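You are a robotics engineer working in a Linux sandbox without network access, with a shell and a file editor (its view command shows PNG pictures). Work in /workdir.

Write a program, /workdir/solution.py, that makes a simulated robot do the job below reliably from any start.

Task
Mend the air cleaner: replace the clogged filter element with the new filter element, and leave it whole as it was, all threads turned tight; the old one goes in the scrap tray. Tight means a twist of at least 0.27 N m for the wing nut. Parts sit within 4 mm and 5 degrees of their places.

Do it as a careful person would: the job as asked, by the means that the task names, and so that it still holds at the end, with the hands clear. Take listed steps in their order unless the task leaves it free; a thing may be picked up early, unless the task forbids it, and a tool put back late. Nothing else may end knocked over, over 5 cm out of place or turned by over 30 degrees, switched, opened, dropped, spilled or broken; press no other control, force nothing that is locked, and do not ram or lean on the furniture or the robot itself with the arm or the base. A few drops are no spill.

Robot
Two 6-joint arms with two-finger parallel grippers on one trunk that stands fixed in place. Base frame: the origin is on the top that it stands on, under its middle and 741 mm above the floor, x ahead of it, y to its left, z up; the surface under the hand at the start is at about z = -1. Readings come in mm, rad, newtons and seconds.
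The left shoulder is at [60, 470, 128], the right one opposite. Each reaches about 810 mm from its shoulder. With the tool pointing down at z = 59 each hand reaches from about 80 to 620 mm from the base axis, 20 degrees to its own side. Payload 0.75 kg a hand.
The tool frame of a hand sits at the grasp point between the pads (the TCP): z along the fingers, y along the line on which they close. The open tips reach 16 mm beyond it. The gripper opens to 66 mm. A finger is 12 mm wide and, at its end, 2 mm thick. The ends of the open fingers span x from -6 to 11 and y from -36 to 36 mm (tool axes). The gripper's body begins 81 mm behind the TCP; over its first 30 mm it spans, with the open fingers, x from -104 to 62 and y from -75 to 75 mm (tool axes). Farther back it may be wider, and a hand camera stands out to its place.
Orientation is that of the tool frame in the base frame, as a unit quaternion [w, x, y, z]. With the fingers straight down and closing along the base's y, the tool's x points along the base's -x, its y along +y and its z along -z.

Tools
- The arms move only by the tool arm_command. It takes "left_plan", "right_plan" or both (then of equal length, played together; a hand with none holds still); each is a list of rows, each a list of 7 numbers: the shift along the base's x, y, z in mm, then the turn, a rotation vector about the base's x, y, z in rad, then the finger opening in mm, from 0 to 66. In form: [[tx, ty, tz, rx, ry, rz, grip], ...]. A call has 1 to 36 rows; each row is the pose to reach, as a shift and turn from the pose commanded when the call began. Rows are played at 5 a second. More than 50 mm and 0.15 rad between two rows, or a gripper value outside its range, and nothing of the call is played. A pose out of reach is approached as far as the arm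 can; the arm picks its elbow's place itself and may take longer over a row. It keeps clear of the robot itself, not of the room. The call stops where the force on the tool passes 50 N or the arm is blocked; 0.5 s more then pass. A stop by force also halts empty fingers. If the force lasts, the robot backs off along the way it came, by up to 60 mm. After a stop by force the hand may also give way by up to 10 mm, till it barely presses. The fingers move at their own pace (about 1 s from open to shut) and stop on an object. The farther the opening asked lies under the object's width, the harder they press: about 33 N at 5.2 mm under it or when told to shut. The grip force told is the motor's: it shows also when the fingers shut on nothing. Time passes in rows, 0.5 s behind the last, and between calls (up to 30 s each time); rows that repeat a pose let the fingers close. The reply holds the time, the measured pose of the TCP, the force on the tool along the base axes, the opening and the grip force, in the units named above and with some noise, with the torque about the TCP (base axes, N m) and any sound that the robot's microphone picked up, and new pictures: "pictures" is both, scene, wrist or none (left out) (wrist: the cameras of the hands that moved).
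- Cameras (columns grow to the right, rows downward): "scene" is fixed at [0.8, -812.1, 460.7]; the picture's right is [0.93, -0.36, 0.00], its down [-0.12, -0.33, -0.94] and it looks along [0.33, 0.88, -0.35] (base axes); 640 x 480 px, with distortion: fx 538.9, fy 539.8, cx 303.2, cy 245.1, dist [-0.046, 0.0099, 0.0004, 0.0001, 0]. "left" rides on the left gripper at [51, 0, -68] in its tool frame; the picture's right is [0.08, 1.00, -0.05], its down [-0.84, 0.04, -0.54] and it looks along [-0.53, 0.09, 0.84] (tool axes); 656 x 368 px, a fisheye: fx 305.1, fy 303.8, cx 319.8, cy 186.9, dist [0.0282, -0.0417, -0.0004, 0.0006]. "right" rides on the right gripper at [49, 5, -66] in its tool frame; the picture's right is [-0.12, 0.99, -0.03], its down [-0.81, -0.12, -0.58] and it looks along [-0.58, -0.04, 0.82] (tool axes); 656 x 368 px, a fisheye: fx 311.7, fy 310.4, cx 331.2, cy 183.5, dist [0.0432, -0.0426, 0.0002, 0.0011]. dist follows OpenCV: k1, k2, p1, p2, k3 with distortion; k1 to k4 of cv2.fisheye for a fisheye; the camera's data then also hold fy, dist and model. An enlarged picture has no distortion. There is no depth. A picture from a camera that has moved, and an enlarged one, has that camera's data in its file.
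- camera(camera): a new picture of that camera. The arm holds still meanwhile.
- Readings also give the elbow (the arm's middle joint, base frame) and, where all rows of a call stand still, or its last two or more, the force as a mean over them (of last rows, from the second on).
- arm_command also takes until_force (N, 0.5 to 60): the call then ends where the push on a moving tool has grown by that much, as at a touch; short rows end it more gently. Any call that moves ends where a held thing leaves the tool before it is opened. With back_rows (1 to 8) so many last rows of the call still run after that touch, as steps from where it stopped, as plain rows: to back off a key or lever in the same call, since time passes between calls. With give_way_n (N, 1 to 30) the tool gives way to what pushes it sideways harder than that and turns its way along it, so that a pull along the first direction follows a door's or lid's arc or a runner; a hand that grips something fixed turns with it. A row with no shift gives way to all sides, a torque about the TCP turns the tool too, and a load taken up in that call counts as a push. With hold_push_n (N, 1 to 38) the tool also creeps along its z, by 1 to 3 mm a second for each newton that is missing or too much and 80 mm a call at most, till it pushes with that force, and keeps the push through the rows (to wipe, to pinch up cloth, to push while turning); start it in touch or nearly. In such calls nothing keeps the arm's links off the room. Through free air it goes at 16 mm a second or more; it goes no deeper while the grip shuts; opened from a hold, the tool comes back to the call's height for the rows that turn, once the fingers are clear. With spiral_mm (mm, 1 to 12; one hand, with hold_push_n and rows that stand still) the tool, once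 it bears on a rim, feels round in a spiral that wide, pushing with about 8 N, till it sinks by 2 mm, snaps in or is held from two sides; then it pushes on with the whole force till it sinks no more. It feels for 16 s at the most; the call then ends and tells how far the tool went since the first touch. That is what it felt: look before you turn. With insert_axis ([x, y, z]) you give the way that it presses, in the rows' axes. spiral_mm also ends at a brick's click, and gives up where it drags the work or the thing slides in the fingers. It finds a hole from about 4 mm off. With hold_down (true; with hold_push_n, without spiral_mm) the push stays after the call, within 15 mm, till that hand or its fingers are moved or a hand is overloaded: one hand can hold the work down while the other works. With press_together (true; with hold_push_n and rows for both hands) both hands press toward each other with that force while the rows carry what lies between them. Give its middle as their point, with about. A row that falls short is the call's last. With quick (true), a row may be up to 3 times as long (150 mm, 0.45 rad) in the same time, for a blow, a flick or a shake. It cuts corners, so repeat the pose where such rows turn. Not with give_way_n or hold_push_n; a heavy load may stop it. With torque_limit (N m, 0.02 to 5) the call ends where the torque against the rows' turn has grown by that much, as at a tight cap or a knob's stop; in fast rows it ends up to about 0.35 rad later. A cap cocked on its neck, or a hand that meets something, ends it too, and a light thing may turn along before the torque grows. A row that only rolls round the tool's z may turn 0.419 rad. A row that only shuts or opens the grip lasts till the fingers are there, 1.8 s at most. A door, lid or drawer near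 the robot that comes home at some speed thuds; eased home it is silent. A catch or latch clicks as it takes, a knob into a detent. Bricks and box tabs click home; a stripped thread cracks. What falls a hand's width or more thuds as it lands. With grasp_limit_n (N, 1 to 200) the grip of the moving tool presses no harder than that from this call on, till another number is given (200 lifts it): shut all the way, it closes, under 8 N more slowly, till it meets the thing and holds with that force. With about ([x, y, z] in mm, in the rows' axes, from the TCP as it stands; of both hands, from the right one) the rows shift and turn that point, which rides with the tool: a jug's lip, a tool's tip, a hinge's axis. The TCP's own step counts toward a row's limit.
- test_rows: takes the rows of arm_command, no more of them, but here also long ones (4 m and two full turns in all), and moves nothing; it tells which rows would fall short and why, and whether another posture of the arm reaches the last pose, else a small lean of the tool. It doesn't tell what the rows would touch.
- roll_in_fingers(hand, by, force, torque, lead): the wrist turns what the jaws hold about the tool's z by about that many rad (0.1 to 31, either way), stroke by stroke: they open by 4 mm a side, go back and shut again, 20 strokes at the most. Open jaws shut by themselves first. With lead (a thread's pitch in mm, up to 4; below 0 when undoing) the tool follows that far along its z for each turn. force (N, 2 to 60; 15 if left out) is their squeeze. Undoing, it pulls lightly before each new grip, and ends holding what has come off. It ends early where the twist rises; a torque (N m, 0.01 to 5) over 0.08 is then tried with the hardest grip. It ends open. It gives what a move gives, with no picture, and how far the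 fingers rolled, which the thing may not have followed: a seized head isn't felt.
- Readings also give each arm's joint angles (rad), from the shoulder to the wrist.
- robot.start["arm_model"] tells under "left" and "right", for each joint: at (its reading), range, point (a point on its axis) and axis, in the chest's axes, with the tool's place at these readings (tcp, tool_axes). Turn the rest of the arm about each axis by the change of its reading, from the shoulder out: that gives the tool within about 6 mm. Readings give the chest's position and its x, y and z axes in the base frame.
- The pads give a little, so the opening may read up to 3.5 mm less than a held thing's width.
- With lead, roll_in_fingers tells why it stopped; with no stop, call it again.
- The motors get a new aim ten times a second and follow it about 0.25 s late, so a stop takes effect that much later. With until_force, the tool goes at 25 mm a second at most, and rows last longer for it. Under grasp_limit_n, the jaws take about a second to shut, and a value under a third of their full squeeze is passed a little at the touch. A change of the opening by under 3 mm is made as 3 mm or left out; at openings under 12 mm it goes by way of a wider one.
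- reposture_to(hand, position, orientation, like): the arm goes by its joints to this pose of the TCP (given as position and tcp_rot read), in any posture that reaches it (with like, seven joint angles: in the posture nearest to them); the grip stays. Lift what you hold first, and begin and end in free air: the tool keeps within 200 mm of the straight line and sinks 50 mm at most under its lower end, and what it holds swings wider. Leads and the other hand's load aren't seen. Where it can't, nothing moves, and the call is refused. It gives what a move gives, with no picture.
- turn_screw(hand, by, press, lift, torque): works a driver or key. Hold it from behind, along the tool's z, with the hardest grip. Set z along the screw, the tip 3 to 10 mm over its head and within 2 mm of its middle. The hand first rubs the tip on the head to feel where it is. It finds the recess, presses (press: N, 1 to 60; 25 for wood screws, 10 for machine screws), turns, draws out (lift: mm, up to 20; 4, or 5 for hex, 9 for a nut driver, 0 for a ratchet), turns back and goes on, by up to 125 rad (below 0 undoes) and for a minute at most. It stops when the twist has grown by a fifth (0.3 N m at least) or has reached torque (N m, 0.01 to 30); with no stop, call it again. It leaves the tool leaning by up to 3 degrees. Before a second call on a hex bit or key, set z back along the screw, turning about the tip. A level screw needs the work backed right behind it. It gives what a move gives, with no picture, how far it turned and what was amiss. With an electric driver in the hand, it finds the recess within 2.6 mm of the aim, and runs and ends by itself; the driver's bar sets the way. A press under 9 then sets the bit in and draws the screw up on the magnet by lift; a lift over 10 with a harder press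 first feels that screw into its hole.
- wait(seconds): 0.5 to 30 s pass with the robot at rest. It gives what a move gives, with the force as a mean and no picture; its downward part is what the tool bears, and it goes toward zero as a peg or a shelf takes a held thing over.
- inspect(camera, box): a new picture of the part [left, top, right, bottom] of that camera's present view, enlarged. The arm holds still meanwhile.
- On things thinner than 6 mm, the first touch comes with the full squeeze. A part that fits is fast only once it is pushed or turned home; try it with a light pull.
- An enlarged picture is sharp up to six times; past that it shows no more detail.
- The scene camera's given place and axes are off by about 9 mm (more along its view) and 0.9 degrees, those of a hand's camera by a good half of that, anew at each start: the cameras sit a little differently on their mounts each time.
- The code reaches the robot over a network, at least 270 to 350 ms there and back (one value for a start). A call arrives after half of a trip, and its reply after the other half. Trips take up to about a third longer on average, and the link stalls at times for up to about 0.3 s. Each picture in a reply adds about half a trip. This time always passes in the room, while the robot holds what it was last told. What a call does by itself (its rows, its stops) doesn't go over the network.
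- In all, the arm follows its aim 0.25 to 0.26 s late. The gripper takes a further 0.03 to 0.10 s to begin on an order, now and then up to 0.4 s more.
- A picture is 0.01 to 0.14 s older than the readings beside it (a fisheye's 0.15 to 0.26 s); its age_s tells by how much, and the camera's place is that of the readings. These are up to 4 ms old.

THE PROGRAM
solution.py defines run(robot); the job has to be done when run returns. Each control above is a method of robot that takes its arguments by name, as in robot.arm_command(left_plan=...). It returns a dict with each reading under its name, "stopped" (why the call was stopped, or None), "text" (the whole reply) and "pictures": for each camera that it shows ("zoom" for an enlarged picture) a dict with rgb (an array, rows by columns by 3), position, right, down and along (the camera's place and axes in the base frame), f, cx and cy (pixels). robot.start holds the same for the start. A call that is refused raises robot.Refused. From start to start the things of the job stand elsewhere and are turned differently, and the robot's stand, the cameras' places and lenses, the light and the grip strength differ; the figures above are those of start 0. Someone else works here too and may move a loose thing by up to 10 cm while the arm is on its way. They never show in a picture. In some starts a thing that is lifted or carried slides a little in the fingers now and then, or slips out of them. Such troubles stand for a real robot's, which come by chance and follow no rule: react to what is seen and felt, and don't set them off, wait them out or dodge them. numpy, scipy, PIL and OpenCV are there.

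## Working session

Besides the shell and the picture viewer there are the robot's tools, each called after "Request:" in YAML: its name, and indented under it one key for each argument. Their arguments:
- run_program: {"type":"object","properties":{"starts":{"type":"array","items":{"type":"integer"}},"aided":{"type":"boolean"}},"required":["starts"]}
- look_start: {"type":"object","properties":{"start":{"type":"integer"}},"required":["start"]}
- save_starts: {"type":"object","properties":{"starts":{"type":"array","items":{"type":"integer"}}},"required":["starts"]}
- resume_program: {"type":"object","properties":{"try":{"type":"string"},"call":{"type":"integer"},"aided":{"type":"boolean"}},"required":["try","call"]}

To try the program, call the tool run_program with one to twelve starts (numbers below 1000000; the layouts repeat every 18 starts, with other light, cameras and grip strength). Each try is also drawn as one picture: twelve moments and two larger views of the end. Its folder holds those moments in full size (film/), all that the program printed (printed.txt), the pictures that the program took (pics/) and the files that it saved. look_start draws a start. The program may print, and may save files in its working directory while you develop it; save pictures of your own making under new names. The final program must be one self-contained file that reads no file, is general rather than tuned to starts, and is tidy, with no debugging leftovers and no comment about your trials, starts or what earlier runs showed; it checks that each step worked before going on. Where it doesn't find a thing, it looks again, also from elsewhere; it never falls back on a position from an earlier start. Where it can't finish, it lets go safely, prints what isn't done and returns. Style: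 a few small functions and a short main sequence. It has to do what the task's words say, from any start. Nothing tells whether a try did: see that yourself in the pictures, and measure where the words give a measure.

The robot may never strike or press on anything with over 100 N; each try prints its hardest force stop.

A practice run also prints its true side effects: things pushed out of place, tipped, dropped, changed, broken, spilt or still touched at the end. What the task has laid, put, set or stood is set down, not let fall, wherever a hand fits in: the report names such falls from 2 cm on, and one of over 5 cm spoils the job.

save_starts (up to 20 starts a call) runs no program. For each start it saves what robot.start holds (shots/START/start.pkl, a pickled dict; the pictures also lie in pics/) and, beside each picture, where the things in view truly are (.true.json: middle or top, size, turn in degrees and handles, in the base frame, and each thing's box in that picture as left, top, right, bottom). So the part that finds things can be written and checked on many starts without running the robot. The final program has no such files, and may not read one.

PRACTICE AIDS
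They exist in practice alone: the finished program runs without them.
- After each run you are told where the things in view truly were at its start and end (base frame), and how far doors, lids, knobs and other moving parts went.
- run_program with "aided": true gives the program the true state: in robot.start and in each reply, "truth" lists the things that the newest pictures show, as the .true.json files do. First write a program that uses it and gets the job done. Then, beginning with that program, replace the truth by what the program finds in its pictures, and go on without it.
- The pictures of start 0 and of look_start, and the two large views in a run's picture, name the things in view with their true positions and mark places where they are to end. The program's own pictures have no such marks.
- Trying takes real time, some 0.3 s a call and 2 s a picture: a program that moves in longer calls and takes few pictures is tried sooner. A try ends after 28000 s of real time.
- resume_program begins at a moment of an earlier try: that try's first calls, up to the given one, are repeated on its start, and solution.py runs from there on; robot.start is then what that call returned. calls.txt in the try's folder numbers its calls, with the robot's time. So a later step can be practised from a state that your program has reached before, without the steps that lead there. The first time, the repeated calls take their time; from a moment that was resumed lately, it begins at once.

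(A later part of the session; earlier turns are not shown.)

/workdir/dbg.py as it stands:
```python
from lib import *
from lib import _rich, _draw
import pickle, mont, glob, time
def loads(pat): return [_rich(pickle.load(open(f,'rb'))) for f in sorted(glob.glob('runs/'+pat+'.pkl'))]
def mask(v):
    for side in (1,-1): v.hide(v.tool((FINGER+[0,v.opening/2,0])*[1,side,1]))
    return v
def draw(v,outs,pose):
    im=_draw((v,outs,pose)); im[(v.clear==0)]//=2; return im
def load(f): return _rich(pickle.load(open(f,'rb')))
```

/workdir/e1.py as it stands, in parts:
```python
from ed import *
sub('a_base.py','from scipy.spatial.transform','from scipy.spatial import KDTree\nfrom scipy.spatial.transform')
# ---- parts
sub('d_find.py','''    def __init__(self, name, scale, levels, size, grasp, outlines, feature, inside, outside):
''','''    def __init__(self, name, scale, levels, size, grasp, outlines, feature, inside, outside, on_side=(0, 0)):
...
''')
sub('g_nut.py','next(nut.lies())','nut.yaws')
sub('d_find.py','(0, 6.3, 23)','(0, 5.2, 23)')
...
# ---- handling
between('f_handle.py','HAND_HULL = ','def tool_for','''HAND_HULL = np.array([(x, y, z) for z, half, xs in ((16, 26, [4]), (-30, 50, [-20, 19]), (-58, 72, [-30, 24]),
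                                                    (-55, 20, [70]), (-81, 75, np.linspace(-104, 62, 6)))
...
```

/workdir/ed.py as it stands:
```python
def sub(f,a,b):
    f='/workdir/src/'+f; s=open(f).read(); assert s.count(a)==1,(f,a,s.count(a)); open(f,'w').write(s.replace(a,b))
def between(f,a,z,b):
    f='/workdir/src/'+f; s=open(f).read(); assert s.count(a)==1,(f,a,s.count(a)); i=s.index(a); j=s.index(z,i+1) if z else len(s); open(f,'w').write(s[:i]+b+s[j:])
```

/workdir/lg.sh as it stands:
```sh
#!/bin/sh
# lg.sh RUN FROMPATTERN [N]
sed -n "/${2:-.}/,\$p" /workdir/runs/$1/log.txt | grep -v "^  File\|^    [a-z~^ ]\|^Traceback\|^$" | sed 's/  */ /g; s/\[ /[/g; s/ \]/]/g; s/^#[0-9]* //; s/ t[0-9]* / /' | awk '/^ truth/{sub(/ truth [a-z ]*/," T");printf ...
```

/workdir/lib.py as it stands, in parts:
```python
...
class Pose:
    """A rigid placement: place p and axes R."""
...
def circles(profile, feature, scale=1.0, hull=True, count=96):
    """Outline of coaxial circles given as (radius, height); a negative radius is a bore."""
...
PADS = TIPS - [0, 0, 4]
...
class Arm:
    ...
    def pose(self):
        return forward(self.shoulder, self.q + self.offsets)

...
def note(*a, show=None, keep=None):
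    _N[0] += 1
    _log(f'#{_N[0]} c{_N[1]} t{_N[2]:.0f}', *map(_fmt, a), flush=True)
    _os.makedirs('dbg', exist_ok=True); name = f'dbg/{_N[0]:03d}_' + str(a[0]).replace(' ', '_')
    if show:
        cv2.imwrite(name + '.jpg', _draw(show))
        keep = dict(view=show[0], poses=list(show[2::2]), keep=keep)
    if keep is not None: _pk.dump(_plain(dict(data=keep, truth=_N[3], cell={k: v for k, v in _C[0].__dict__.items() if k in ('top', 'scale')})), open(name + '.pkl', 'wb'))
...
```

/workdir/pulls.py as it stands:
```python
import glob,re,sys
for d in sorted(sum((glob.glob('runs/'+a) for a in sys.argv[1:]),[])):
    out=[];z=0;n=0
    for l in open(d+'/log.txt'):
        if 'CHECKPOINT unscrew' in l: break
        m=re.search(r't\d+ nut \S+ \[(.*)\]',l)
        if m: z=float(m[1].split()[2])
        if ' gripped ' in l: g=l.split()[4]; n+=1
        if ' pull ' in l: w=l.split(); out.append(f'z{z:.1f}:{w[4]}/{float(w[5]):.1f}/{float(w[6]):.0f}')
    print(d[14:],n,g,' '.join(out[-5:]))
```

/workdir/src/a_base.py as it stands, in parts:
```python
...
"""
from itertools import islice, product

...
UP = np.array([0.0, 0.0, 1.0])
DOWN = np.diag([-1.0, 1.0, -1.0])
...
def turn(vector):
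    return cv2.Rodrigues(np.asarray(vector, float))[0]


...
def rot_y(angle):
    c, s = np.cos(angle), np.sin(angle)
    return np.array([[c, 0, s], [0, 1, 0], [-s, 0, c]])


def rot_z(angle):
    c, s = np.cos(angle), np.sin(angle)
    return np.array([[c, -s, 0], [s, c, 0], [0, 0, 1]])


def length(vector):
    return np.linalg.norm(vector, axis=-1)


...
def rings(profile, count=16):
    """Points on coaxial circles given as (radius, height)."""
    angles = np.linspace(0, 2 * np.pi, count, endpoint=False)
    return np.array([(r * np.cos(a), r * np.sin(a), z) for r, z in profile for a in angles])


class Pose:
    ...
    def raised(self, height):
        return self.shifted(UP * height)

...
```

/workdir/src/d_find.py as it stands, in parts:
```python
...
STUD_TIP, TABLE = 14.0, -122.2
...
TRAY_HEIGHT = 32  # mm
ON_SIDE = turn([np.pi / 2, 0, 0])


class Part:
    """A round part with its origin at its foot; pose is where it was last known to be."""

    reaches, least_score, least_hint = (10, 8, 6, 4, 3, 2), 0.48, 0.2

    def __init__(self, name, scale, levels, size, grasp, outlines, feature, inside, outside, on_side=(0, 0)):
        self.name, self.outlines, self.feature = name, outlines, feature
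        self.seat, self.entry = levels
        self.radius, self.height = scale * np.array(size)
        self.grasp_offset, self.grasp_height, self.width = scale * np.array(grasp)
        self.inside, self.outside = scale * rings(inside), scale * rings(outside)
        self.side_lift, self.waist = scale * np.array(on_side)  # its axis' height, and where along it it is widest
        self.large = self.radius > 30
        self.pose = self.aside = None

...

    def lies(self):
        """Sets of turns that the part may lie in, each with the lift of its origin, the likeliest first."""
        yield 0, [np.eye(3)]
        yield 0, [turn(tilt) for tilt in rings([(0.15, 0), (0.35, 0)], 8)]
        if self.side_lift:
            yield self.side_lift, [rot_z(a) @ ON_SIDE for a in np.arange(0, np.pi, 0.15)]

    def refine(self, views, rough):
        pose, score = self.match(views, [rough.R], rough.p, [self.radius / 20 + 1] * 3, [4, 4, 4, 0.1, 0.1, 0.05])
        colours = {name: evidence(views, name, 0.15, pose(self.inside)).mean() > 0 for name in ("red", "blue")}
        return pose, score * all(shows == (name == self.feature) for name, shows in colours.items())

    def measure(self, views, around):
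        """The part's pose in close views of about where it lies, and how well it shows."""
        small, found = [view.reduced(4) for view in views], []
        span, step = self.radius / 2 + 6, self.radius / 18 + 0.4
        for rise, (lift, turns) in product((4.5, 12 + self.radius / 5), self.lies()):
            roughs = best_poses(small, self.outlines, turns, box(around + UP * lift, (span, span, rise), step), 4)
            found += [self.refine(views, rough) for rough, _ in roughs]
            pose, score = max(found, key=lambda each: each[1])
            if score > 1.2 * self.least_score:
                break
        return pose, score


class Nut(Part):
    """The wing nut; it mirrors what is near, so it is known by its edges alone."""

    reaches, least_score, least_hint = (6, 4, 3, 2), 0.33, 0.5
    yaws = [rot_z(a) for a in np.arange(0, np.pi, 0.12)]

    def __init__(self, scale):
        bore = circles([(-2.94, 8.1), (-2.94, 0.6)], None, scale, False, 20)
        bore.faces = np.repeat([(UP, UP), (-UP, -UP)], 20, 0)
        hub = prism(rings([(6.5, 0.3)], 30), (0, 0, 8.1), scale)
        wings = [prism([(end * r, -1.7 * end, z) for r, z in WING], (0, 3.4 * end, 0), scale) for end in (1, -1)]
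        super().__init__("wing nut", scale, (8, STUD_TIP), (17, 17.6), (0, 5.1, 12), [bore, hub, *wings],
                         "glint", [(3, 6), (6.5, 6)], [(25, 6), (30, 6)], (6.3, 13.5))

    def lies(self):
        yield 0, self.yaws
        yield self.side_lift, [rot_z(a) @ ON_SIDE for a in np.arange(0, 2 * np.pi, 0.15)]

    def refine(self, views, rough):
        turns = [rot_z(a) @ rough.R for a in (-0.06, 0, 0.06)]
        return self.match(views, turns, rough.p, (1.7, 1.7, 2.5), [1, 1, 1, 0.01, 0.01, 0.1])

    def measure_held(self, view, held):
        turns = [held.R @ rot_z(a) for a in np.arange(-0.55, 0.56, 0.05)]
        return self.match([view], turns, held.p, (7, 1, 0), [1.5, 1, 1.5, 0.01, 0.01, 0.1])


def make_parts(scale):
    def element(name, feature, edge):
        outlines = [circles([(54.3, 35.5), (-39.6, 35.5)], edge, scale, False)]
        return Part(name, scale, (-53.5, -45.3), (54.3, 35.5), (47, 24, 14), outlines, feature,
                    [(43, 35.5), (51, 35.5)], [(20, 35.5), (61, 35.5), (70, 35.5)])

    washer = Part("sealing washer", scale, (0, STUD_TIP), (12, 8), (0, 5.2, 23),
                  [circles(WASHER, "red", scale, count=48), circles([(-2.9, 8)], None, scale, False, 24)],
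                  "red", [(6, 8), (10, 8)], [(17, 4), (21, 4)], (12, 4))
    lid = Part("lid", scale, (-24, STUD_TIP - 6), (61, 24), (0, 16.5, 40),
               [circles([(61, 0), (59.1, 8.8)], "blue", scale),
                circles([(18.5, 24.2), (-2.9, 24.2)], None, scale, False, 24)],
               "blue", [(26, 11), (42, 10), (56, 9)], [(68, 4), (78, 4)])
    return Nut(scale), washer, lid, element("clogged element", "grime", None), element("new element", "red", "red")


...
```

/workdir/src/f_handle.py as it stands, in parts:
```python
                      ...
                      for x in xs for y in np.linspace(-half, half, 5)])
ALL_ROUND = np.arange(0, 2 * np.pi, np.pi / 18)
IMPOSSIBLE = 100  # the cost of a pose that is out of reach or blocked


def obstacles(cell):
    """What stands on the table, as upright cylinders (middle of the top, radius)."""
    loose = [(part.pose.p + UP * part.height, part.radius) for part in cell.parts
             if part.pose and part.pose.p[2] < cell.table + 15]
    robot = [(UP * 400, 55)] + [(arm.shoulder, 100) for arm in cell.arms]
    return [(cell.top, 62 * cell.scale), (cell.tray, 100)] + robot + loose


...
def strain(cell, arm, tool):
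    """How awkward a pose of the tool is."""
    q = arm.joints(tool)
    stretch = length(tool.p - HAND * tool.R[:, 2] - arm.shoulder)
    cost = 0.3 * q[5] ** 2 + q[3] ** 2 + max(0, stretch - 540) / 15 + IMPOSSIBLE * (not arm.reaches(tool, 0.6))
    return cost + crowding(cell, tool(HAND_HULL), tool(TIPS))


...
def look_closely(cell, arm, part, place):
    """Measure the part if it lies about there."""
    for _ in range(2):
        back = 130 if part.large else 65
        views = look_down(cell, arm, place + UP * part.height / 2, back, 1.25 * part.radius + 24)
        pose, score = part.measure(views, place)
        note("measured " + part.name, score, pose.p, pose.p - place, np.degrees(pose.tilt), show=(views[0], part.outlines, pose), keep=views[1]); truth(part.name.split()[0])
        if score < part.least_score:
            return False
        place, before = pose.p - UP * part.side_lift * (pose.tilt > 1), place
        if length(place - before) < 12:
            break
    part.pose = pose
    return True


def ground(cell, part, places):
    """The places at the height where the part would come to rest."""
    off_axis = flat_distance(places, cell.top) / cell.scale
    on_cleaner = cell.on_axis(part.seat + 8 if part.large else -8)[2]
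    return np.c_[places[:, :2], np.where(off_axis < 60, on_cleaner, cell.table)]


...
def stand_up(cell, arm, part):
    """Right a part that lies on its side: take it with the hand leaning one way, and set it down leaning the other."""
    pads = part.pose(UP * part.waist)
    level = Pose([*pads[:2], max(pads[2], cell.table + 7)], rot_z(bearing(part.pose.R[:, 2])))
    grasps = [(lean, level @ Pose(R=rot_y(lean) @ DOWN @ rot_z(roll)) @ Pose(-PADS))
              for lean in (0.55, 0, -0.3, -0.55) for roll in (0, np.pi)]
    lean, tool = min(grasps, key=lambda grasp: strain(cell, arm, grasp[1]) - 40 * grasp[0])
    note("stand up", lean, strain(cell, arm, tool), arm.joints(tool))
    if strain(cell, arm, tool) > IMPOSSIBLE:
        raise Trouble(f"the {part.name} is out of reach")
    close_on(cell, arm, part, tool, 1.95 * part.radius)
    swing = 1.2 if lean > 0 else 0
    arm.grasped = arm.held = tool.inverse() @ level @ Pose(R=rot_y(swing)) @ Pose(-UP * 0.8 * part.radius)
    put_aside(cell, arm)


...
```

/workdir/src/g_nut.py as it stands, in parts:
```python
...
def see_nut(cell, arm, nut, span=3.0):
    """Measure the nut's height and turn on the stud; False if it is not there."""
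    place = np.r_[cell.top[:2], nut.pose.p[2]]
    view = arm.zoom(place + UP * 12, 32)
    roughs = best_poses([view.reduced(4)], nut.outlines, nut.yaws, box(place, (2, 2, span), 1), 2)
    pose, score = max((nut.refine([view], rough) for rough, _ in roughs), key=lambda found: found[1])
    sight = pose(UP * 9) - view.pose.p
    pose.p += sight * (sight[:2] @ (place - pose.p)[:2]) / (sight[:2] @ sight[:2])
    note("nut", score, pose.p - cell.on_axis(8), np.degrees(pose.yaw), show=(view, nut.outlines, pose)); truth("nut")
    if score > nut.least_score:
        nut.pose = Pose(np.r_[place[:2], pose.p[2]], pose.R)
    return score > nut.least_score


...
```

```bash
cd /workdir; python3 pulls.py '023_*'; for s in 21 27; do echo == $s; ./lg.sh 023_start$s "CHECKPOINT washer" 400 | grep -v "hint\|lowered\|grasp \|hover\|corrected" | sed 's/ yaw [-0-9.]*//' | cut -c1-150 | head -34; done
```

```text
19 13 12.2 z3.0:5/3.1/-20 z4.1:7/4.3/-23 z4.2:9/5.2/-23 z5.1:5/2.4/-19 z5.3:15/17.5/-7
21 10 13.3 z1.9:9/2.9/-20 z1.5:7/0.1/-21 z2.5:7/0.4/-15 z2.4:17/14.5/3
27 10 14.0 z2.4:15/0.1/-20 z3.1:5/0.2/-15 z3.9:3/2.5/-25 z3.7:9/2.9/-23 z4.5:15/15.1/-10
31 10 13.7 z1.6:1/0.1/-19 z1.6:1/0.0/-14 z2.3:3/-0.0/-18 z3.1:1/-0.0/-19 z3.5:13/16.4/-3
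== 21

CHECKPOINT washer call 235
c241 measured wing nut 0.52 [197.41 201.77 -1.18] [0.02 -0.11 -0.12] 0.27 T[196.0, 204.0, 9.0] tilt 0 [-2.0, 19.0]
c252 held wing nut 0.56 13.1 [3.77 0.15 17.55] [-0.22 0.15 0.27 0.1 -0.09 0.6] T[196.0, 202.0, 36.0] tilt 0 [25.0, 46.0]
 ! c258 ['heard: thud']
c258 DROP wing nut T[107.0, 62.0, 5.0] tilt 90 [-2.0, 12.0]
c264 measured wing nut 0.15 [384.92 7.09 135.08] [-0.92 -12.32 -15.08] 0.16 T[107.0, 62.0, 5.0] tilt 90 [-2.0, 12.0]
c264 viewpoint 3 [6.16 6.02 4.54 4.33 112.15 6. 10.13] 65.0 65.0
c271 measured wing nut 0.06 [155.78 45.41 9.85] [-15.42 -15.48 10.91] 0.02 T[107.0, 62.0, 5.0] tilt 90 [-2.0, 12.0]
c271 viewpoint 1 [18.39 17.43 16.86 16.67 122.96 17.48 21.] 250.0 250.0
c275 search [172. 62. -1.06] T[107.0, 62.0, 5.0] tilt 90 [-2.0, 12.0]
c275 viewpoint 2 [25.17 13.87 13.1 12.5 13.17 13.97 25.17] 190.0 190.0
c279 measured wing nut 0.27 [340.13 84.73 14.87] [12.13 14.73 15.93] 89.96 T[107.0, 62.0, 5.0] tilt 90 [-2.0, 12.0]
c279 viewpoint 0 [119.48 119.08 120. 121.69 128.83 129.21 123.66] 65.0 65.0
c286 measured wing nut 0.53 [109.06 68.17 6.7] [1.06 6.17 7.76] 90.22 T[107.0, 62.0, 5.0] tilt 90 [-2.0, 12.0]
c286 stand up 0.55 117.31 [-1.48 0.8 1.15 0.06 1.74 0.]
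c286 TROUBLE the wing nut is out of reach T[107.0, 62.0, 5.0] tilt 90 [-2.0, 12.0]
c290 viewpoint 0 [117.61 117.23 117.71 120.23 126.93 127.87 121.65] 65.0 65.0
c298 measured wing nut 0.45 [108.54 68.3 6.33] [-0.52 0.14 7.39] 89.89 T[107.0, 62.0, 5.0] tilt 90 [-2.0, 12.0]
c298 stand up 0.55 116.24 [-1.47 0.8 1.15 0.04 1.74 -0.04]
c298 TROUBLE the wing nut is out of reach T[107.0, 62.0, 5.0] tilt 90 [-2.0, 12.0]
c302 viewpoint 0 [117.83 117.37 117.86 120.48 127.09 128.15 121.78] 65.0 65.0
c310 measured wing nut 0.48 [109.63 68.33 6.11] [1.09 0.02 7.17] 90.21 T[107.0, 62.0, 5.0] tilt 90 [-2.0, 12.0]
c310 stand up 0.55 117.22 [-1.48 0.8 1.15 0.07 1.74 0.01]
c310 TROUBLE the wing nut is out of reach T[107.0, 62.0, 5.0] tilt 90 [-2.0, 12.0]
c314 viewpoint 0 [117.28 116.99 117.55 119.93 126.71 127.67 121.39] 65.0 65.0
c322 measured wing nut 0.54 [109.16 68.03 6.52] [-0.48 -0.3 7.58] 90.15 T[107.0, 62.0, 5.0] tilt 90 [-2.0, 12.0]
c322 stand up 0.55 117.29 [-1.48 0.8 1.15 0.06 1.74 0.]
c322 TROUBLE the wing nut is out of reach T[107.0, 62.0, 5.0] tilt 90 [-2.0, 12.0]
c326 viewpoint 0 [117.59 117.22 117.73 120.18 126.92 127.82 121.66] 65.0 65.0
c334 measured wing nut 0.49 [109.8 68.06 5.72] [0.64 0.03 6.78] 90.1 T[107.0, 62.0, 5.0] tilt 90 [-2.0, 12.0]
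c334 stand up 0.55 117.16 [-1.48 0.81 1.15 0.07 1.74 0.01]
c334 TROUBLE the wing nut is out of reach T[107.0, 62.0, 5.0] tilt 90 [-2.0, 12.0]
c338 viewpoint 0 [117.26 117. 117.59 119.86 126.71 127.6 121.4] 65.0 65.0
== 27

CHECKPOINT washer call 258
c258 viewpoint 1 [6.06 5.1 4.53 4.33 5.97 6.81 7.06] 65.0 65.0
c264 measured wing nut 0.57 [91.73 220.86 -1.59] [0.12 -0.18 -0.11] 0.18 T[92.0, 219.0, 10.0] tilt 0 [0.0, 21.0]
c276 held wing nut 0.25 13.9 [3.04 -1.06 18.57] [-1.17 -1.06 0.01 0.03 -0.02 -8.44] T[93.0, 219.0, 38.0] tilt 0 [27.0, 49.0]
 ! c282 ['heard: thud']
c282 DROP wing nut T[81.0, 84.0, 10.0] tilt 180 [0.0, 21.0]
c288 measured wing nut 0.17 [341.37 29.22 149.44] [-17.05 15.77 -10.48] 90.02 T[81.0, 84.0, 10.0] tilt 180 [0.0, 21.0]
c288 viewpoint 1 [6.06 6.03 4.89 4.33 112.73 12.07 6.5] 65.0 65.0
c293 measured wing nut 0.1 [161.34 106.72 0.41] [14.61 13.17 1.89] 90.01 T[81.0, 84.0, 10.0] tilt 180 [0.0, 21.0]
c293 viewpoint 1 [18.39 17.43 16.86 16.67 123.11 22.17 18.39] 250.0 250.0
c297 search [148. 94. -1.48] T[81.0, 84.0, 10.0] tilt 180 [0.0, 21.0]
c297 viewpoint 0 [123.06 127.51 122.01 130.97 130.41 133.43 125.84] 65.0 65.0
c304 measured wing nut 0.29 [79.53 85.35 11.38] [-0.47 -0.65 12.86] 0.11 T[81.0, 84.0, 10.0] tilt 180 [0.0, 21.0]
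c304 viewpoint 3 [18.53 17.44 17.46 17.48 19.38 17.43 19.1] 250.0 250.0
c309 search [36. 194. -1.48] T[81.0, 84.0, 10.0] tilt 180 [0.0, 21.0]
c309 viewpoint 0 [125.09 128.72 124.25 133.36 131.81 134.36 128.75] 65.0 65.0
c316 measured wing nut 0.23 [79.38 85.47 11.45] [-0.62 7.47 12.93] 0.09 T[81.0, 84.0, 10.0] tilt 180 [0.0, 21.0]
c316 viewpoint 3 [127.35 132.06 132.44 123.86 127.06 22.72 125.74] 250.0 250.0
c322 search [120. -54. -1.48] T[81.0, 84.0, 10.0] tilt 180 [0.0, 21.0]
c322 viewpoint 0 [123.34 129.72 122.33 130.23 130.13 133.25 125.4] 65.0 65.0
c330 measured wing nut 0.24 [79.33 85.12 10.97] [3.33 -4.88 12.45] 0.13 T[81.0, 84.0, 10.0] tilt 180 [0.0, 21.0]
c335 search [212. 230. -1.48] T[81.0, 84.0, 10.0] tilt 180 [0.0, 21.0]
c340 measured wing nut 0.26 [185.47 304.51 0.09] [-2.53 6.51 1.57] 0.09 T[81.0, 84.0, 10.0] tilt 180 [0.0, 21.0]
c340 viewpoint 2 [7.81 7.56 6.51 6. 6.51 7.56 7.81] 90.0 90.0
c346 measured wing nut 0.27 [179.65 342.3 -4.37] [-0.35 -5.7 -2.89] 0.15 T[81.0, 84.0, 10.0] tilt 180 [0.0, 21.0]
c352 measured wing nut 0.21 [191.54 274.41 -2.87] [-0.46 8.41 -1.39] 0.04 T[81.0, 84.0, 10.0] tilt 180 [0.0, 21.0]
c357 search [280. 22. -1.48] T[81.0, 84.0, 10.0] tilt 180 [0.0, 21.0]
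c361 search [344. 158. -1.48] T[81.0, 84.0, 10.0] tilt 180 [0.0, 21.0]
c366 search [252. -126. -1.48] T[81.0, 84.0, 10.0] tilt 180 [0.0, 21.0]
c366 viewpoint 3 [23.65 19.51 124.48 125.54 132.23 18.83 125.21] 250.0 250.0
c370 search [4. -150. -1.48] T[81.0, 84.0, 10.0] tilt 180 [0.0, 21.0]
c375 search [340. 310. -1.48] T[81.0, 84.0, 10.0] tilt 180 [0.0, 21.0]
c380 measured wing nut 0.26 [460.37 249.9 6.97] [0.37 3.9 8.45] 90.01 T[81.0, 84.0, 10.0] tilt 180 [0.0, 21.0]
```

```bash
cd /workdir && for s in 19 31; do echo == $s; ./lg.sh 023_start$s "CHECKPOINT washer" 400 | grep "DROP\|stand up\|TROUBLE\|CHECK\|! c.*stopped\|tilt 90.*\|tilt 180" | grep -v "hint\|search\|measured [a-z ]* 0.[012]" | sed 's/ yaw [-0-9.]*//' | cut -c1-135 | head -40; done;  ./lg.sh 023_start19 . 7 | cut -c1-150
```

```text
== 19
CHECKPOINT washer call 285
c308 DROP wing nut T[283.0, -162.0, 8.0] tilt 0 [-2.0, 17.0]
CHECKPOINT drop0w call 350
c373 DROP sealing washer T[271.0, -123.0, 2.0] tilt 0 [-2.0, 7.0]
CHECKPOINT drop0s call 393
c420 DROP wing nut T[171.0, -142.0, 8.0] tilt 0 [-2.0, 17.0]
CHECKPOINT drop1w call 431
== 31
CHECKPOINT washer call 243
c266 DROP wing nut T[250.0, -664.0, -2.0] tilt 90 [-9.0, 5.0]
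c286 stand up 0 11.28 [-0.76 0.2 2.11 -0.02 0.86 -0.41]
c329 stand up 0.55 2.1 [-0.19 -0.02 2.59 0.71 0.88 0.69]
c331 TROUBLE the wing nut is no longer where it was T[261.0, -390.0, -3.0] tilt 115 [-14.0, 8.0]
c341 stand up 0.55 2.39 [-0.19 -0.05 2.64 0.78 0.83 0.73]
c343 TROUBLE the wing nut is no longer where it was T[261.0, -390.0, -3.0] tilt 115 [-14.0, 8.0]
c361 stand up 0.55 1.72 [-0.2 -0.05 2.63 0.76 0.84 0.73]
c363 TROUBLE the wing nut is no longer where it was T[261.0, -390.0, -3.0] tilt 115 [-14.0, 8.0]
c381 stand up 0.55 1.57 [-0.2 -0.05 2.63 0.75 0.85 0.73]
c383 TROUBLE the wing nut is no longer where it was T[261.0, -390.0, -3.0] tilt 115 [-14.0, 8.0]
c401 stand up 0.55 2.18 [-0.2 -0.06 2.64 0.77 0.84 0.73]
c403 TROUBLE the wing nut is no longer where it was T[261.0, -390.0, -3.0] tilt 115 [-14.0, 8.0]
c421 stand up 0.55 1.52 [-0.2 -0.04 2.61 0.73 0.87 0.71]
c429 TROUBLE the fingers missed the wing nut T[264.0, -356.0, -2.0] tilt 90 [-9.0, 5.0]
c439 measured wing nut 0.33 [259.45 -363.73 1.04] [-4.82 18.12 10.71] 89.94 T[264.0, -356.0, -2.0] tilt 90 [-9.0, 5.0]
c448 measured wing nut 0.56 [259.16 -361.96 -1.37] [-4.84 -7.96 8.3] 90.24 T[264.0, -356.0, -2.0] tilt 90 [-9.0, 5.0]
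c448 stand up 0.55 5.86 [0.56 0.33 2.06 -0.07 1.33 -0.14]
c450 hover wing nut 0.7 [0.06 -0.11 -0.48] T[264.0, -356.0, -2.0] tilt 90 [-9.0, 5.0]
CHECKPOINT drop0w call 474
c497 DROP sealing washer T[268.0, -624.0, 112.0] tilt 29 [98.0, 125.0]
CHECKPOINT drop0s call 512
c535 DROP wing nut T[279.0, -497.0, -2.0] tilt 90 [-9.0, 5.0]
c555 measured wing nut 0.64 [273.99 -490.35 -0.83] [-6.01 3.65 8.85] 90.3 T[279.0, -497.0, -2.0] tilt 90 [-9.0, 5.0]
c555 stand up 0.55 10.78 [-0.29 0.27 2.16 0.17 1.27 0.16]
c557 hover wing nut 0.66 [0.37 0.15 -0.01] T[279.0, -497.0, -2.0] tilt 90 [-9.0, 5.0]
CHECKPOINT drop1w call 582
c588 measured sealing washer 0.7 [279.77 -634.67 -8.66] [-0.86 0.79 1.02] 1.96 T[277.0, -636.0, -5.0] tilt 180 [-9.0, 0.0]
c590 hover sealing washer 0.67 [0.55 -0.19 0.24] T[277.0, -636.0, -5.0] tilt 180 [-9.0, 0.0]
c603 DROP sealing washer T[305.0, -608.0, 5.0] tilt 90 [-12.0, 22.0]
c623 measured sealing washer 0.53 [302.61 -607.2 6.88] [-5.39 2.8 16.55] 88.22 T[304.0, -609.0, 5.0] tilt 90 [-11.0, 22.0]
c623 stand up 0.55 5.78 [-0.45 0.4 1.89 -0.09 1.42 -0.18]
c625 hover sealing washer 0.29 [-0.74 -0.62 -0.59] T[304.0, -609.0, 5.0] tilt 90 [-11.0, 22.0]
c625 TROUBLE the sealing washer is no longer where it was T[304.0, -609.0, 5.0] tilt 90 [-11.0, 22.0]
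c633 measured sealing washer 0.52 [302.67 -607.2 7.52] [0.06 0. 17.2] 88.18 T[304.0, -609.0, 5.0] tilt 90 [-11.0, 22.0]
c633 stand up 0.55 5.78 [-0.45 0.4 1.89 -0.09 1.42 -0.18]
c635 hover sealing washer 0.51 [0.11 -0.41 0.17] T[304.0, -609.0, 5.0] tilt 90 [-11.0, 22.0]
c669 measured sealing washer 0.76 [264.16 -471.49 -8.83] [-1.25 0.06 0.84] 2.71 T[261.0, -472.0, -5.0] tilt 180 [-9.0, 0.0]
CHECKPOINT drop1s call 669
c692 DROP wing nut T[259.0, -406.0, 1.0] tilt 0 [-9.0, 12.0]
c431 measured wing nut 0.5 [176.94 -142.07 -1.21] [-4.77 -0.69 0.79] 0.3 T[171.0, -142.0, 8.0] yaw 98.0 tilt 0 [-2.0, 17.0]
CHECKPOINT drop1w call 431
c431 viewpoint 2 [9.6 10.1 9.53 6.53 6.84 10.1 11.06] 140.0 65.0
c437 measured sealing washer 0.66 [275.52 -122.34 0.76] [-0.07 -0.56 2.76] 4.18 T[271.0, -123.0, 2.0] yaw -33.0 tilt 0 [-2.0, 7.0]
c437 grasp sealing washer right lean 0.3 cost 5.5 [1.06 0.27 1.98 -0.18 0.74 0.62]
c439 hover sealing washer 0.01 [-1.89 1.26 0.] T[291.0, -195.0, 2.0] yaw -35.0 tilt 0 [-2.0, 7.0]
<run_path>.Trouble: the sealing washer is no longer where it was
```

View /workdir/runs/023_start21/film.png

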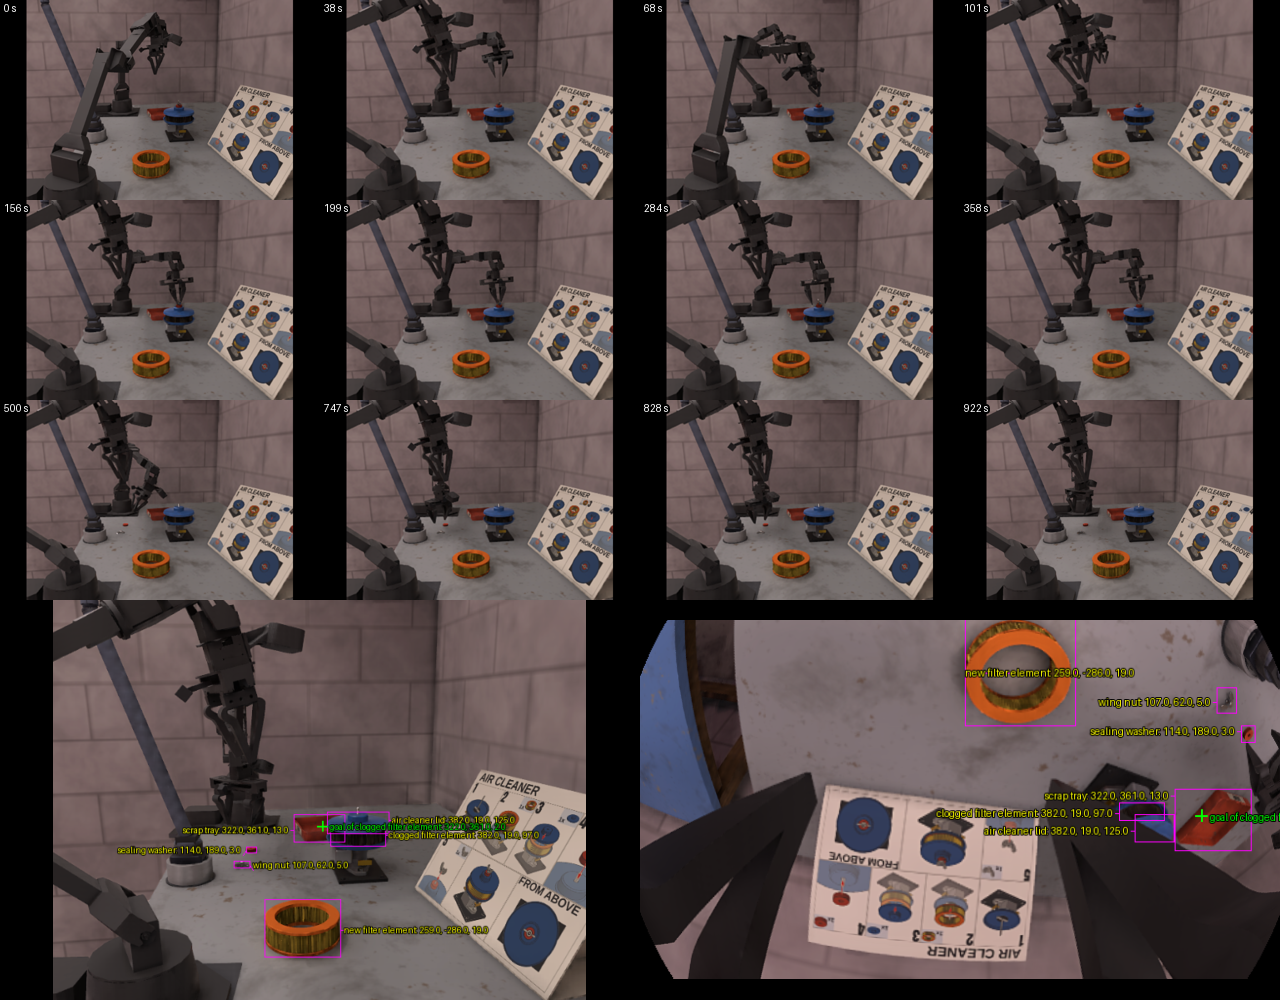

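```bash
cd /workdir && cat > t8.py <<'E'
from dbg import *
fs=sorted(glob.glob('runs/023_start27/dbg/*search*.pkl'))[:7]
ims=[]
for f in [fs[i] for i in (1,2,6)]:
    d=load(f)['data']
    for v in (d['view'],d['keep']):
        o=circles([(45,0),(45,75),(20,150),(20,250)],None,1,False,32)
        ims.append(cv2.resize(draw(v,[o],Pose()),(420,420)))
cv2.imwrite('/tmp/m.jpg',np.vstack([np.hstack(ims[0::2]),np.hstack(ims[1::2])]))
E
python3 t8.py; ./lg.sh 023_start31 "CHECKPOINT drop1s" 400 | grep "DROP\|stand up\|TROUBLE" | cut -c1-120
```

```text
c692 DROP wing nut T[259.0, -406.0, 1.0] yaw 180.0 tilt 0 [-9.0, 12.0]
c712 stand up 0.55 6.6 [-1.03 0.07 2.45 0.83 0.78 -2.2]
c766 DROP sealing washer T[256.0, -599.0, -5.0] yaw -164.0 tilt 180 [-9.0, 0.0]
c804 DROP wing nut T[250.0, -674.0, 1.0] yaw 67.0 tilt 0 [-9.0, 12.0]
c845 DROP sealing washer T[323.0, -644.0, -5.0] yaw -1.0 tilt 0 [-9.0, 0.0]
```

View /tmp/m.jpg

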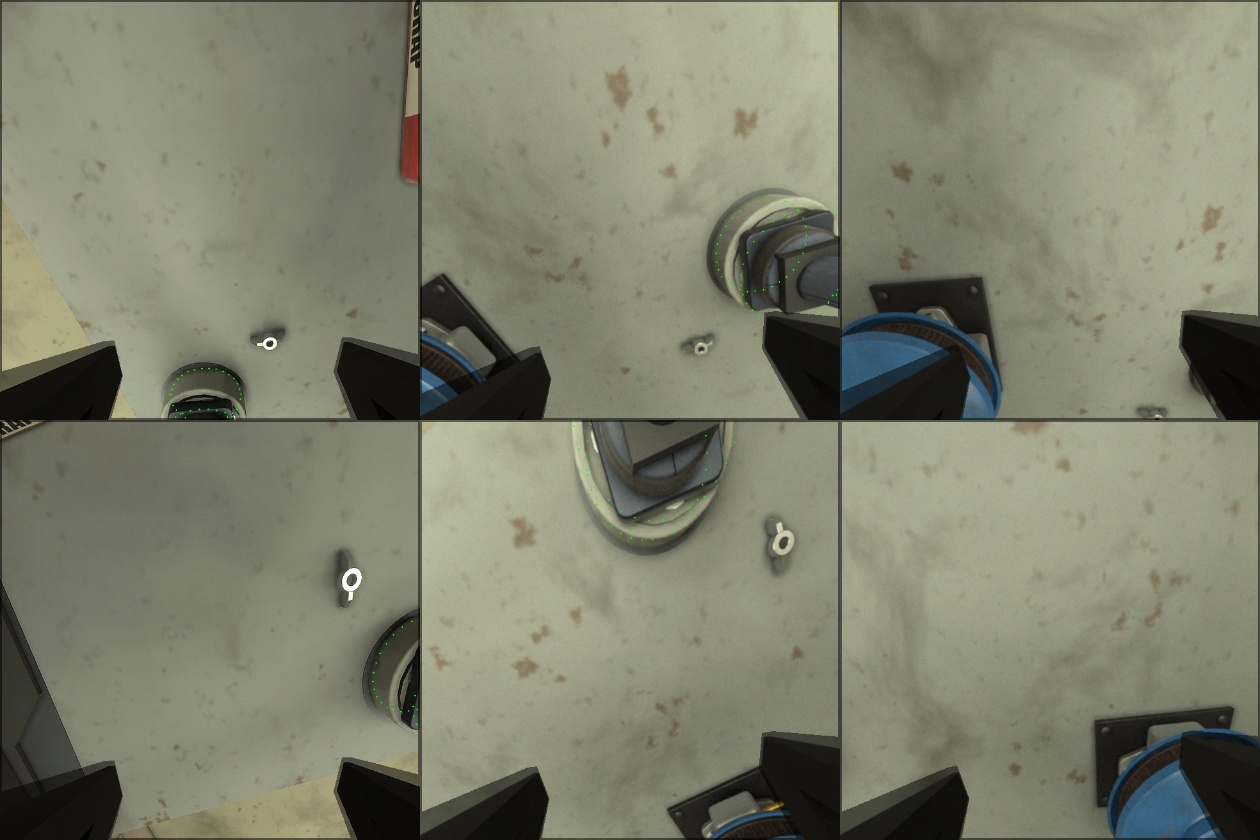

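```bash
cd /workdir; ./lg.sh 023_start31 "c692" 400 | head -22 | cut -c1-150; ls runs/023_start31/dbg | grep measured_wing | grep pkl | tr '\n' ' ' | sed 's/_measured_wing_nut.pkl//g'
```

```text
 ! c692 ['heard: thud']
c692 DROP wing nut T[259.0, -406.0, 1.0] yaw 180.0 tilt 0 [-9.0, 12.0]
c698 measured wing nut 0.21 [257.3 -60.45 141.32] [-17.34 -15.49 -7.77] 89.92 T[259.0, -406.0, 1.0] yaw 180.0 tilt 0 [-9.0, 12.0]
c698 viewpoint 1 [6.06 6.67 6.31 5.44 6.58 7.2 6.82] 65.0 65.0
c703 measured wing nut 0.09 [279.31 -628.72 2.61] [6.84 -13.94 12.29] 90.03 T[259.0, -406.0, 1.0] yaw 180.0 tilt 0 [-9.0, 12.0]
c707 search [272. -614. -9.68] T[259.0, -406.0, 1.0] yaw 180.0 tilt 0 [-9.0, 12.0]
c707 hint wing nut [300. -638. -9.68] 0.54
c707 viewpoint 1 [7.97 7.24 7.74 6.81 8.65 8.61 8.97] 65.0 65.0
c712 measured wing nut 0.52 [302.61 -639.37 -0.98] [2.61 -1.37 8.7] 90.05 T[259.0, -406.0, 1.0] yaw 180.0 tilt 0 [-9.0, 12.0]
c712 stand up 0.55 6.6 [-1.03 0.07 2.45 0.83 0.78 -2.2]
c714 hover wing nut 0.6 [2.18 -0.5 -0.04] T[259.0, -406.0, 1.0] yaw 180.0 tilt 0 [-9.0, 12.0]
c726 held wing nut 0.23 38.2 [-9.51 -1.32 25.48] [-3.47 -1.32 0.28 -18.96 -0.05 25.17] T[259.0, -406.0, 1.0] yaw 180.0 tilt 0 [-9.0, 12.0]
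c731 lowered 0.5 3.69 17.8 3.2
c735 viewpoint 1 [7.5 5.49 5.98 6.64 7.72 6.54 7.57] 65.0 65.0
c739 measured wing nut 0.55 [262.52 -410.23 -8.72] [-3.01 -12.51 0.96] 0.32 T[259.0, -406.0, 1.0] yaw 180.0 tilt 0 [-9.0, 12.0]
c739 viewpoint 1 [7.26 5.35 6.4 6.54 7.82 6.1 7.4] 65.0 65.0
c743 measured wing nut 0.43 [261.47 -409.65 -12.77] [-1.05 0.58 -4.05] 0.09 T[259.0, -406.0, 1.0] yaw 180.0 tilt 0 [-9.0, 12.0]
CHECKPOINT drop2w call 743
c743 viewpoint 3 [8.19 5.3 8.79 8.59 9.04 5.21 8.33] 65.0 65.0
c749 measured sealing washer 0.75 [264.08 -471.51 -8.65] [-0.07 -0.01 1.03] 2.85 T[261.0, -472.0, -5.0] yaw -12.0 tilt 180 [-9.0, 0.0]
c749 grasp sealing washer right lean 0.0 cost 1.45 [0.07 -0.16 2.58 -0.09 0.76 -1.35]
034 064 074 079 081 084 090 091 095 099 103 107 111 115 119 123 127 131 135 138 144 156 161 163 167 173 201 206 208 212 218 220 233 238 240 243 
```

```bash
cd /workdir && cat > e2.py <<'E'
from ed import *
sub('d_find.py','outside, on_side=(0, 0)):','outside, waist=0, fallen=()):')
sub('d_find.py','''        self.side_lift, self.waist = scale * np.array(on_side)  # its axis' height, and where along it it is widest
''','''        self.waist = scale * waist  # the height at which it is widest
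        self.fallen = [(tilt, scale * lift) for tilt, lift in fallen]  # other ways to lie, tipped about its x
''')
sub('d_find.py','ON_SIDE = turn([np.pi / 2, 0, 0])\n','')
between('d_find.py','''    def lies(self):
        """Sets of turns''','    def refine(self, views, rough):\n        pose','''    def lies(self):
        """Sets of turns that the part may lie in, each with the lift of its origin, the likeliest first."""
        for turns in self.stances:
            yield 0, turns
        for tilt, lift in self.fallen:
            yield lift, [rot_z(yaw) @ turn([tilt, 0, 0]) for yaw in ALL_ROUND]

    def under(self, pose):
        """The place that the part rests on."""
        tilts, lifts = zip((0, 0), *self.fallen)
        return pose.p - UP * np.interp(pose.tilt, tilts, lifts)

''')
sub('d_find.py','''0.48, 0.2
''','''0.48, 0.2
    stances = [np.eye(3)], [turn(tilt) for tilt in rings([(0.15, 0), (0.35, 0)], 8)]
''')
sub('d_find.py','''    yaws = [rot_z(a) for a in np.arange(0, np.pi, 0.12)]
''','''    stances = ([rot_z(yaw) for yaw in np.arange(0, np.pi, 0.12)],)
''')
between('d_find.py','''    def lies(self):
        yield 0, self.yaws''','    def refine(self, views, rough):\n        turns','')
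sub('g_nut.py','nut.yaws','nut.stances[0]')
sub('d_find.py','(30, 6)], (6.3, 13.5))','(30, 6)], 13.5, [(1.57, 6.3), (2, 9.3), (3.14, 17.6)])')
sub('d_find.py','(21, 4)], (12, 4))','(21, 4)], 4, [(1.57, 12)])')
sub('f_handle.py','ALL_ROUND = np.arange(0, 2 * np.pi, np.pi / 18)\n','')
sub('a_base.py','''-1.0])
''','''-1.0])
ALL_ROUND = np.arange(0, 2 * np.pi, np.pi / 18)
''')
sub('f_handle.py','pose.p - UP * part.side_lift * (pose.tilt > 1), place','part.under(pose), place')
sub('f_handle.py','''    part.pose = pose
    return True''','''    part.pose = pose.raised(max(0, cell.table - 1.5 - place[2]))
    return True''')
sub('f_handle.py','robot = [(UP * 400, 55)] +','robot = [(UP * 90, 45), (np.array([-25, 0, 400]), 20)] +')
between('f_handle.py','''    level = Pose([*pads''','''    note("stand up"''','''    level = Pose([*pads[:2], max(pads[2], part.under(part.pose)[2] + 6.5)], rot_z(part.pose.yaw - np.pi / 2))
    grasps = [(lean, level @ Pose(R=rot_y(lean) @ DOWN @ rot_z(roll)) @ Pose(-PADS))
              for lean in (0.55, 0, -0.3, -0.55) for roll in (0, np.pi)]
    lean, tool = min(grasps, key=lambda grasp: strain(cell, arm, grasp[1]) - 40 * grasp[0])
''')
E
python3 e2.py && ./build.sh && cat > t9.py <<'E'
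from dbg import *
import sys,lib
lib.note=lambda *a,**k:None
rng=np.random.default_rng(0)
for f in sorted(glob.glob('runs/023_*/dbg/*measured_wing*.pkl')):
    d=load(f); D=d['data']; part=make_parts(d['cell']['scale'])[0]; T=d['truth']['wing nut']
    old=D['poses'][0]; c=np.array(T['centre'])
    if T['tilt']<80 or length(old.p-c)>22: continue
    key=(f[:16],T['tilt'],tuple(c)); n=globals().setdefault('seen',{}); n[key]=n.get(key,0)+1
    if n[key]>2: continue
    views=[D['view'],D['keep']]; table=d['cell']['top'][2]+TABLE*d['cell']['scale']
    t=time.time(); pose,score=part.measure(views,np.r_[c[:2]+rng.uniform(-4,4,2),table]); t=time.time()-t
    print(f[5:24],T['tilt'],T['yaw'],'->',round(np.degrees(pose.tilt)),round(np.degrees(pose.yaw)),round(score,2),round(part.under(pose)[2]-table,1),round(t),flush=True)
E
python3 t9.py
```

```text
023_start21/dbg/082 90 6.0 -> 90 7 0.54 0.2 10
023_start21/dbg/086 90 6.0 -> 90 7 0.51 -0.2 10
023_start27/dbg/087 180 7.0 -> 180 6 0.44 1.8 15
023_start27/dbg/094 180 7.0 -> 180 7 0.46 1.9 15
023_start31/dbg/084 115 -117.0 -> 115 -117 0.69 1.7 10
023_start31/dbg/090 115 -3.0 -> 114 -2 0.59 0.7 11
023_start31/dbg/091 115 -3.0 -> 115 -2 0.54 -0.1 11
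023_start31/dbg/135 90 127.0 -> 90 128 0.57 0.2 7
023_start31/dbg/138 90 127.0 -> 90 127 0.56 0.5 7
023_start31/dbg/167 90 52.0 -> 90 53 0.62 0.2 7
```

```bash
cd /workdir && cat > e3.py <<'E'
from ed import *
between('d_find.py','''        """Sets of turns''','    def under','''        """Ways that the part may lie, the likeliest first, as (turns, lift of its origin, doubt about that)."""
        for turns in self.stances:
            yield turns, 0, 4.5
        for tilt, lift in self.fallen:
            yield [rot_z(yaw) @ turn([tilt, 0, 0]) for yaw in ALL_ROUND], lift, 3.5
        for turns in self.stances:
            yield turns, 0, 12 + self.radius / 5

''')
sub('d_find.py','for rise, (lift, turns) in product((4.5, 12 + self.radius / 5), self.lies()):','for turns, lift, doubt in self.lies():')
sub('d_find.py','(span, span, rise)','(span, span, doubt)')
sub('a_base.py','islice, product','islice')
sub('f_handle.py','if part.large else -8)','if part.large else -13)')
E
python3 e3.py && cp main_full.py src/z_main.py && ./build.sh
```

```text
(no output)
```

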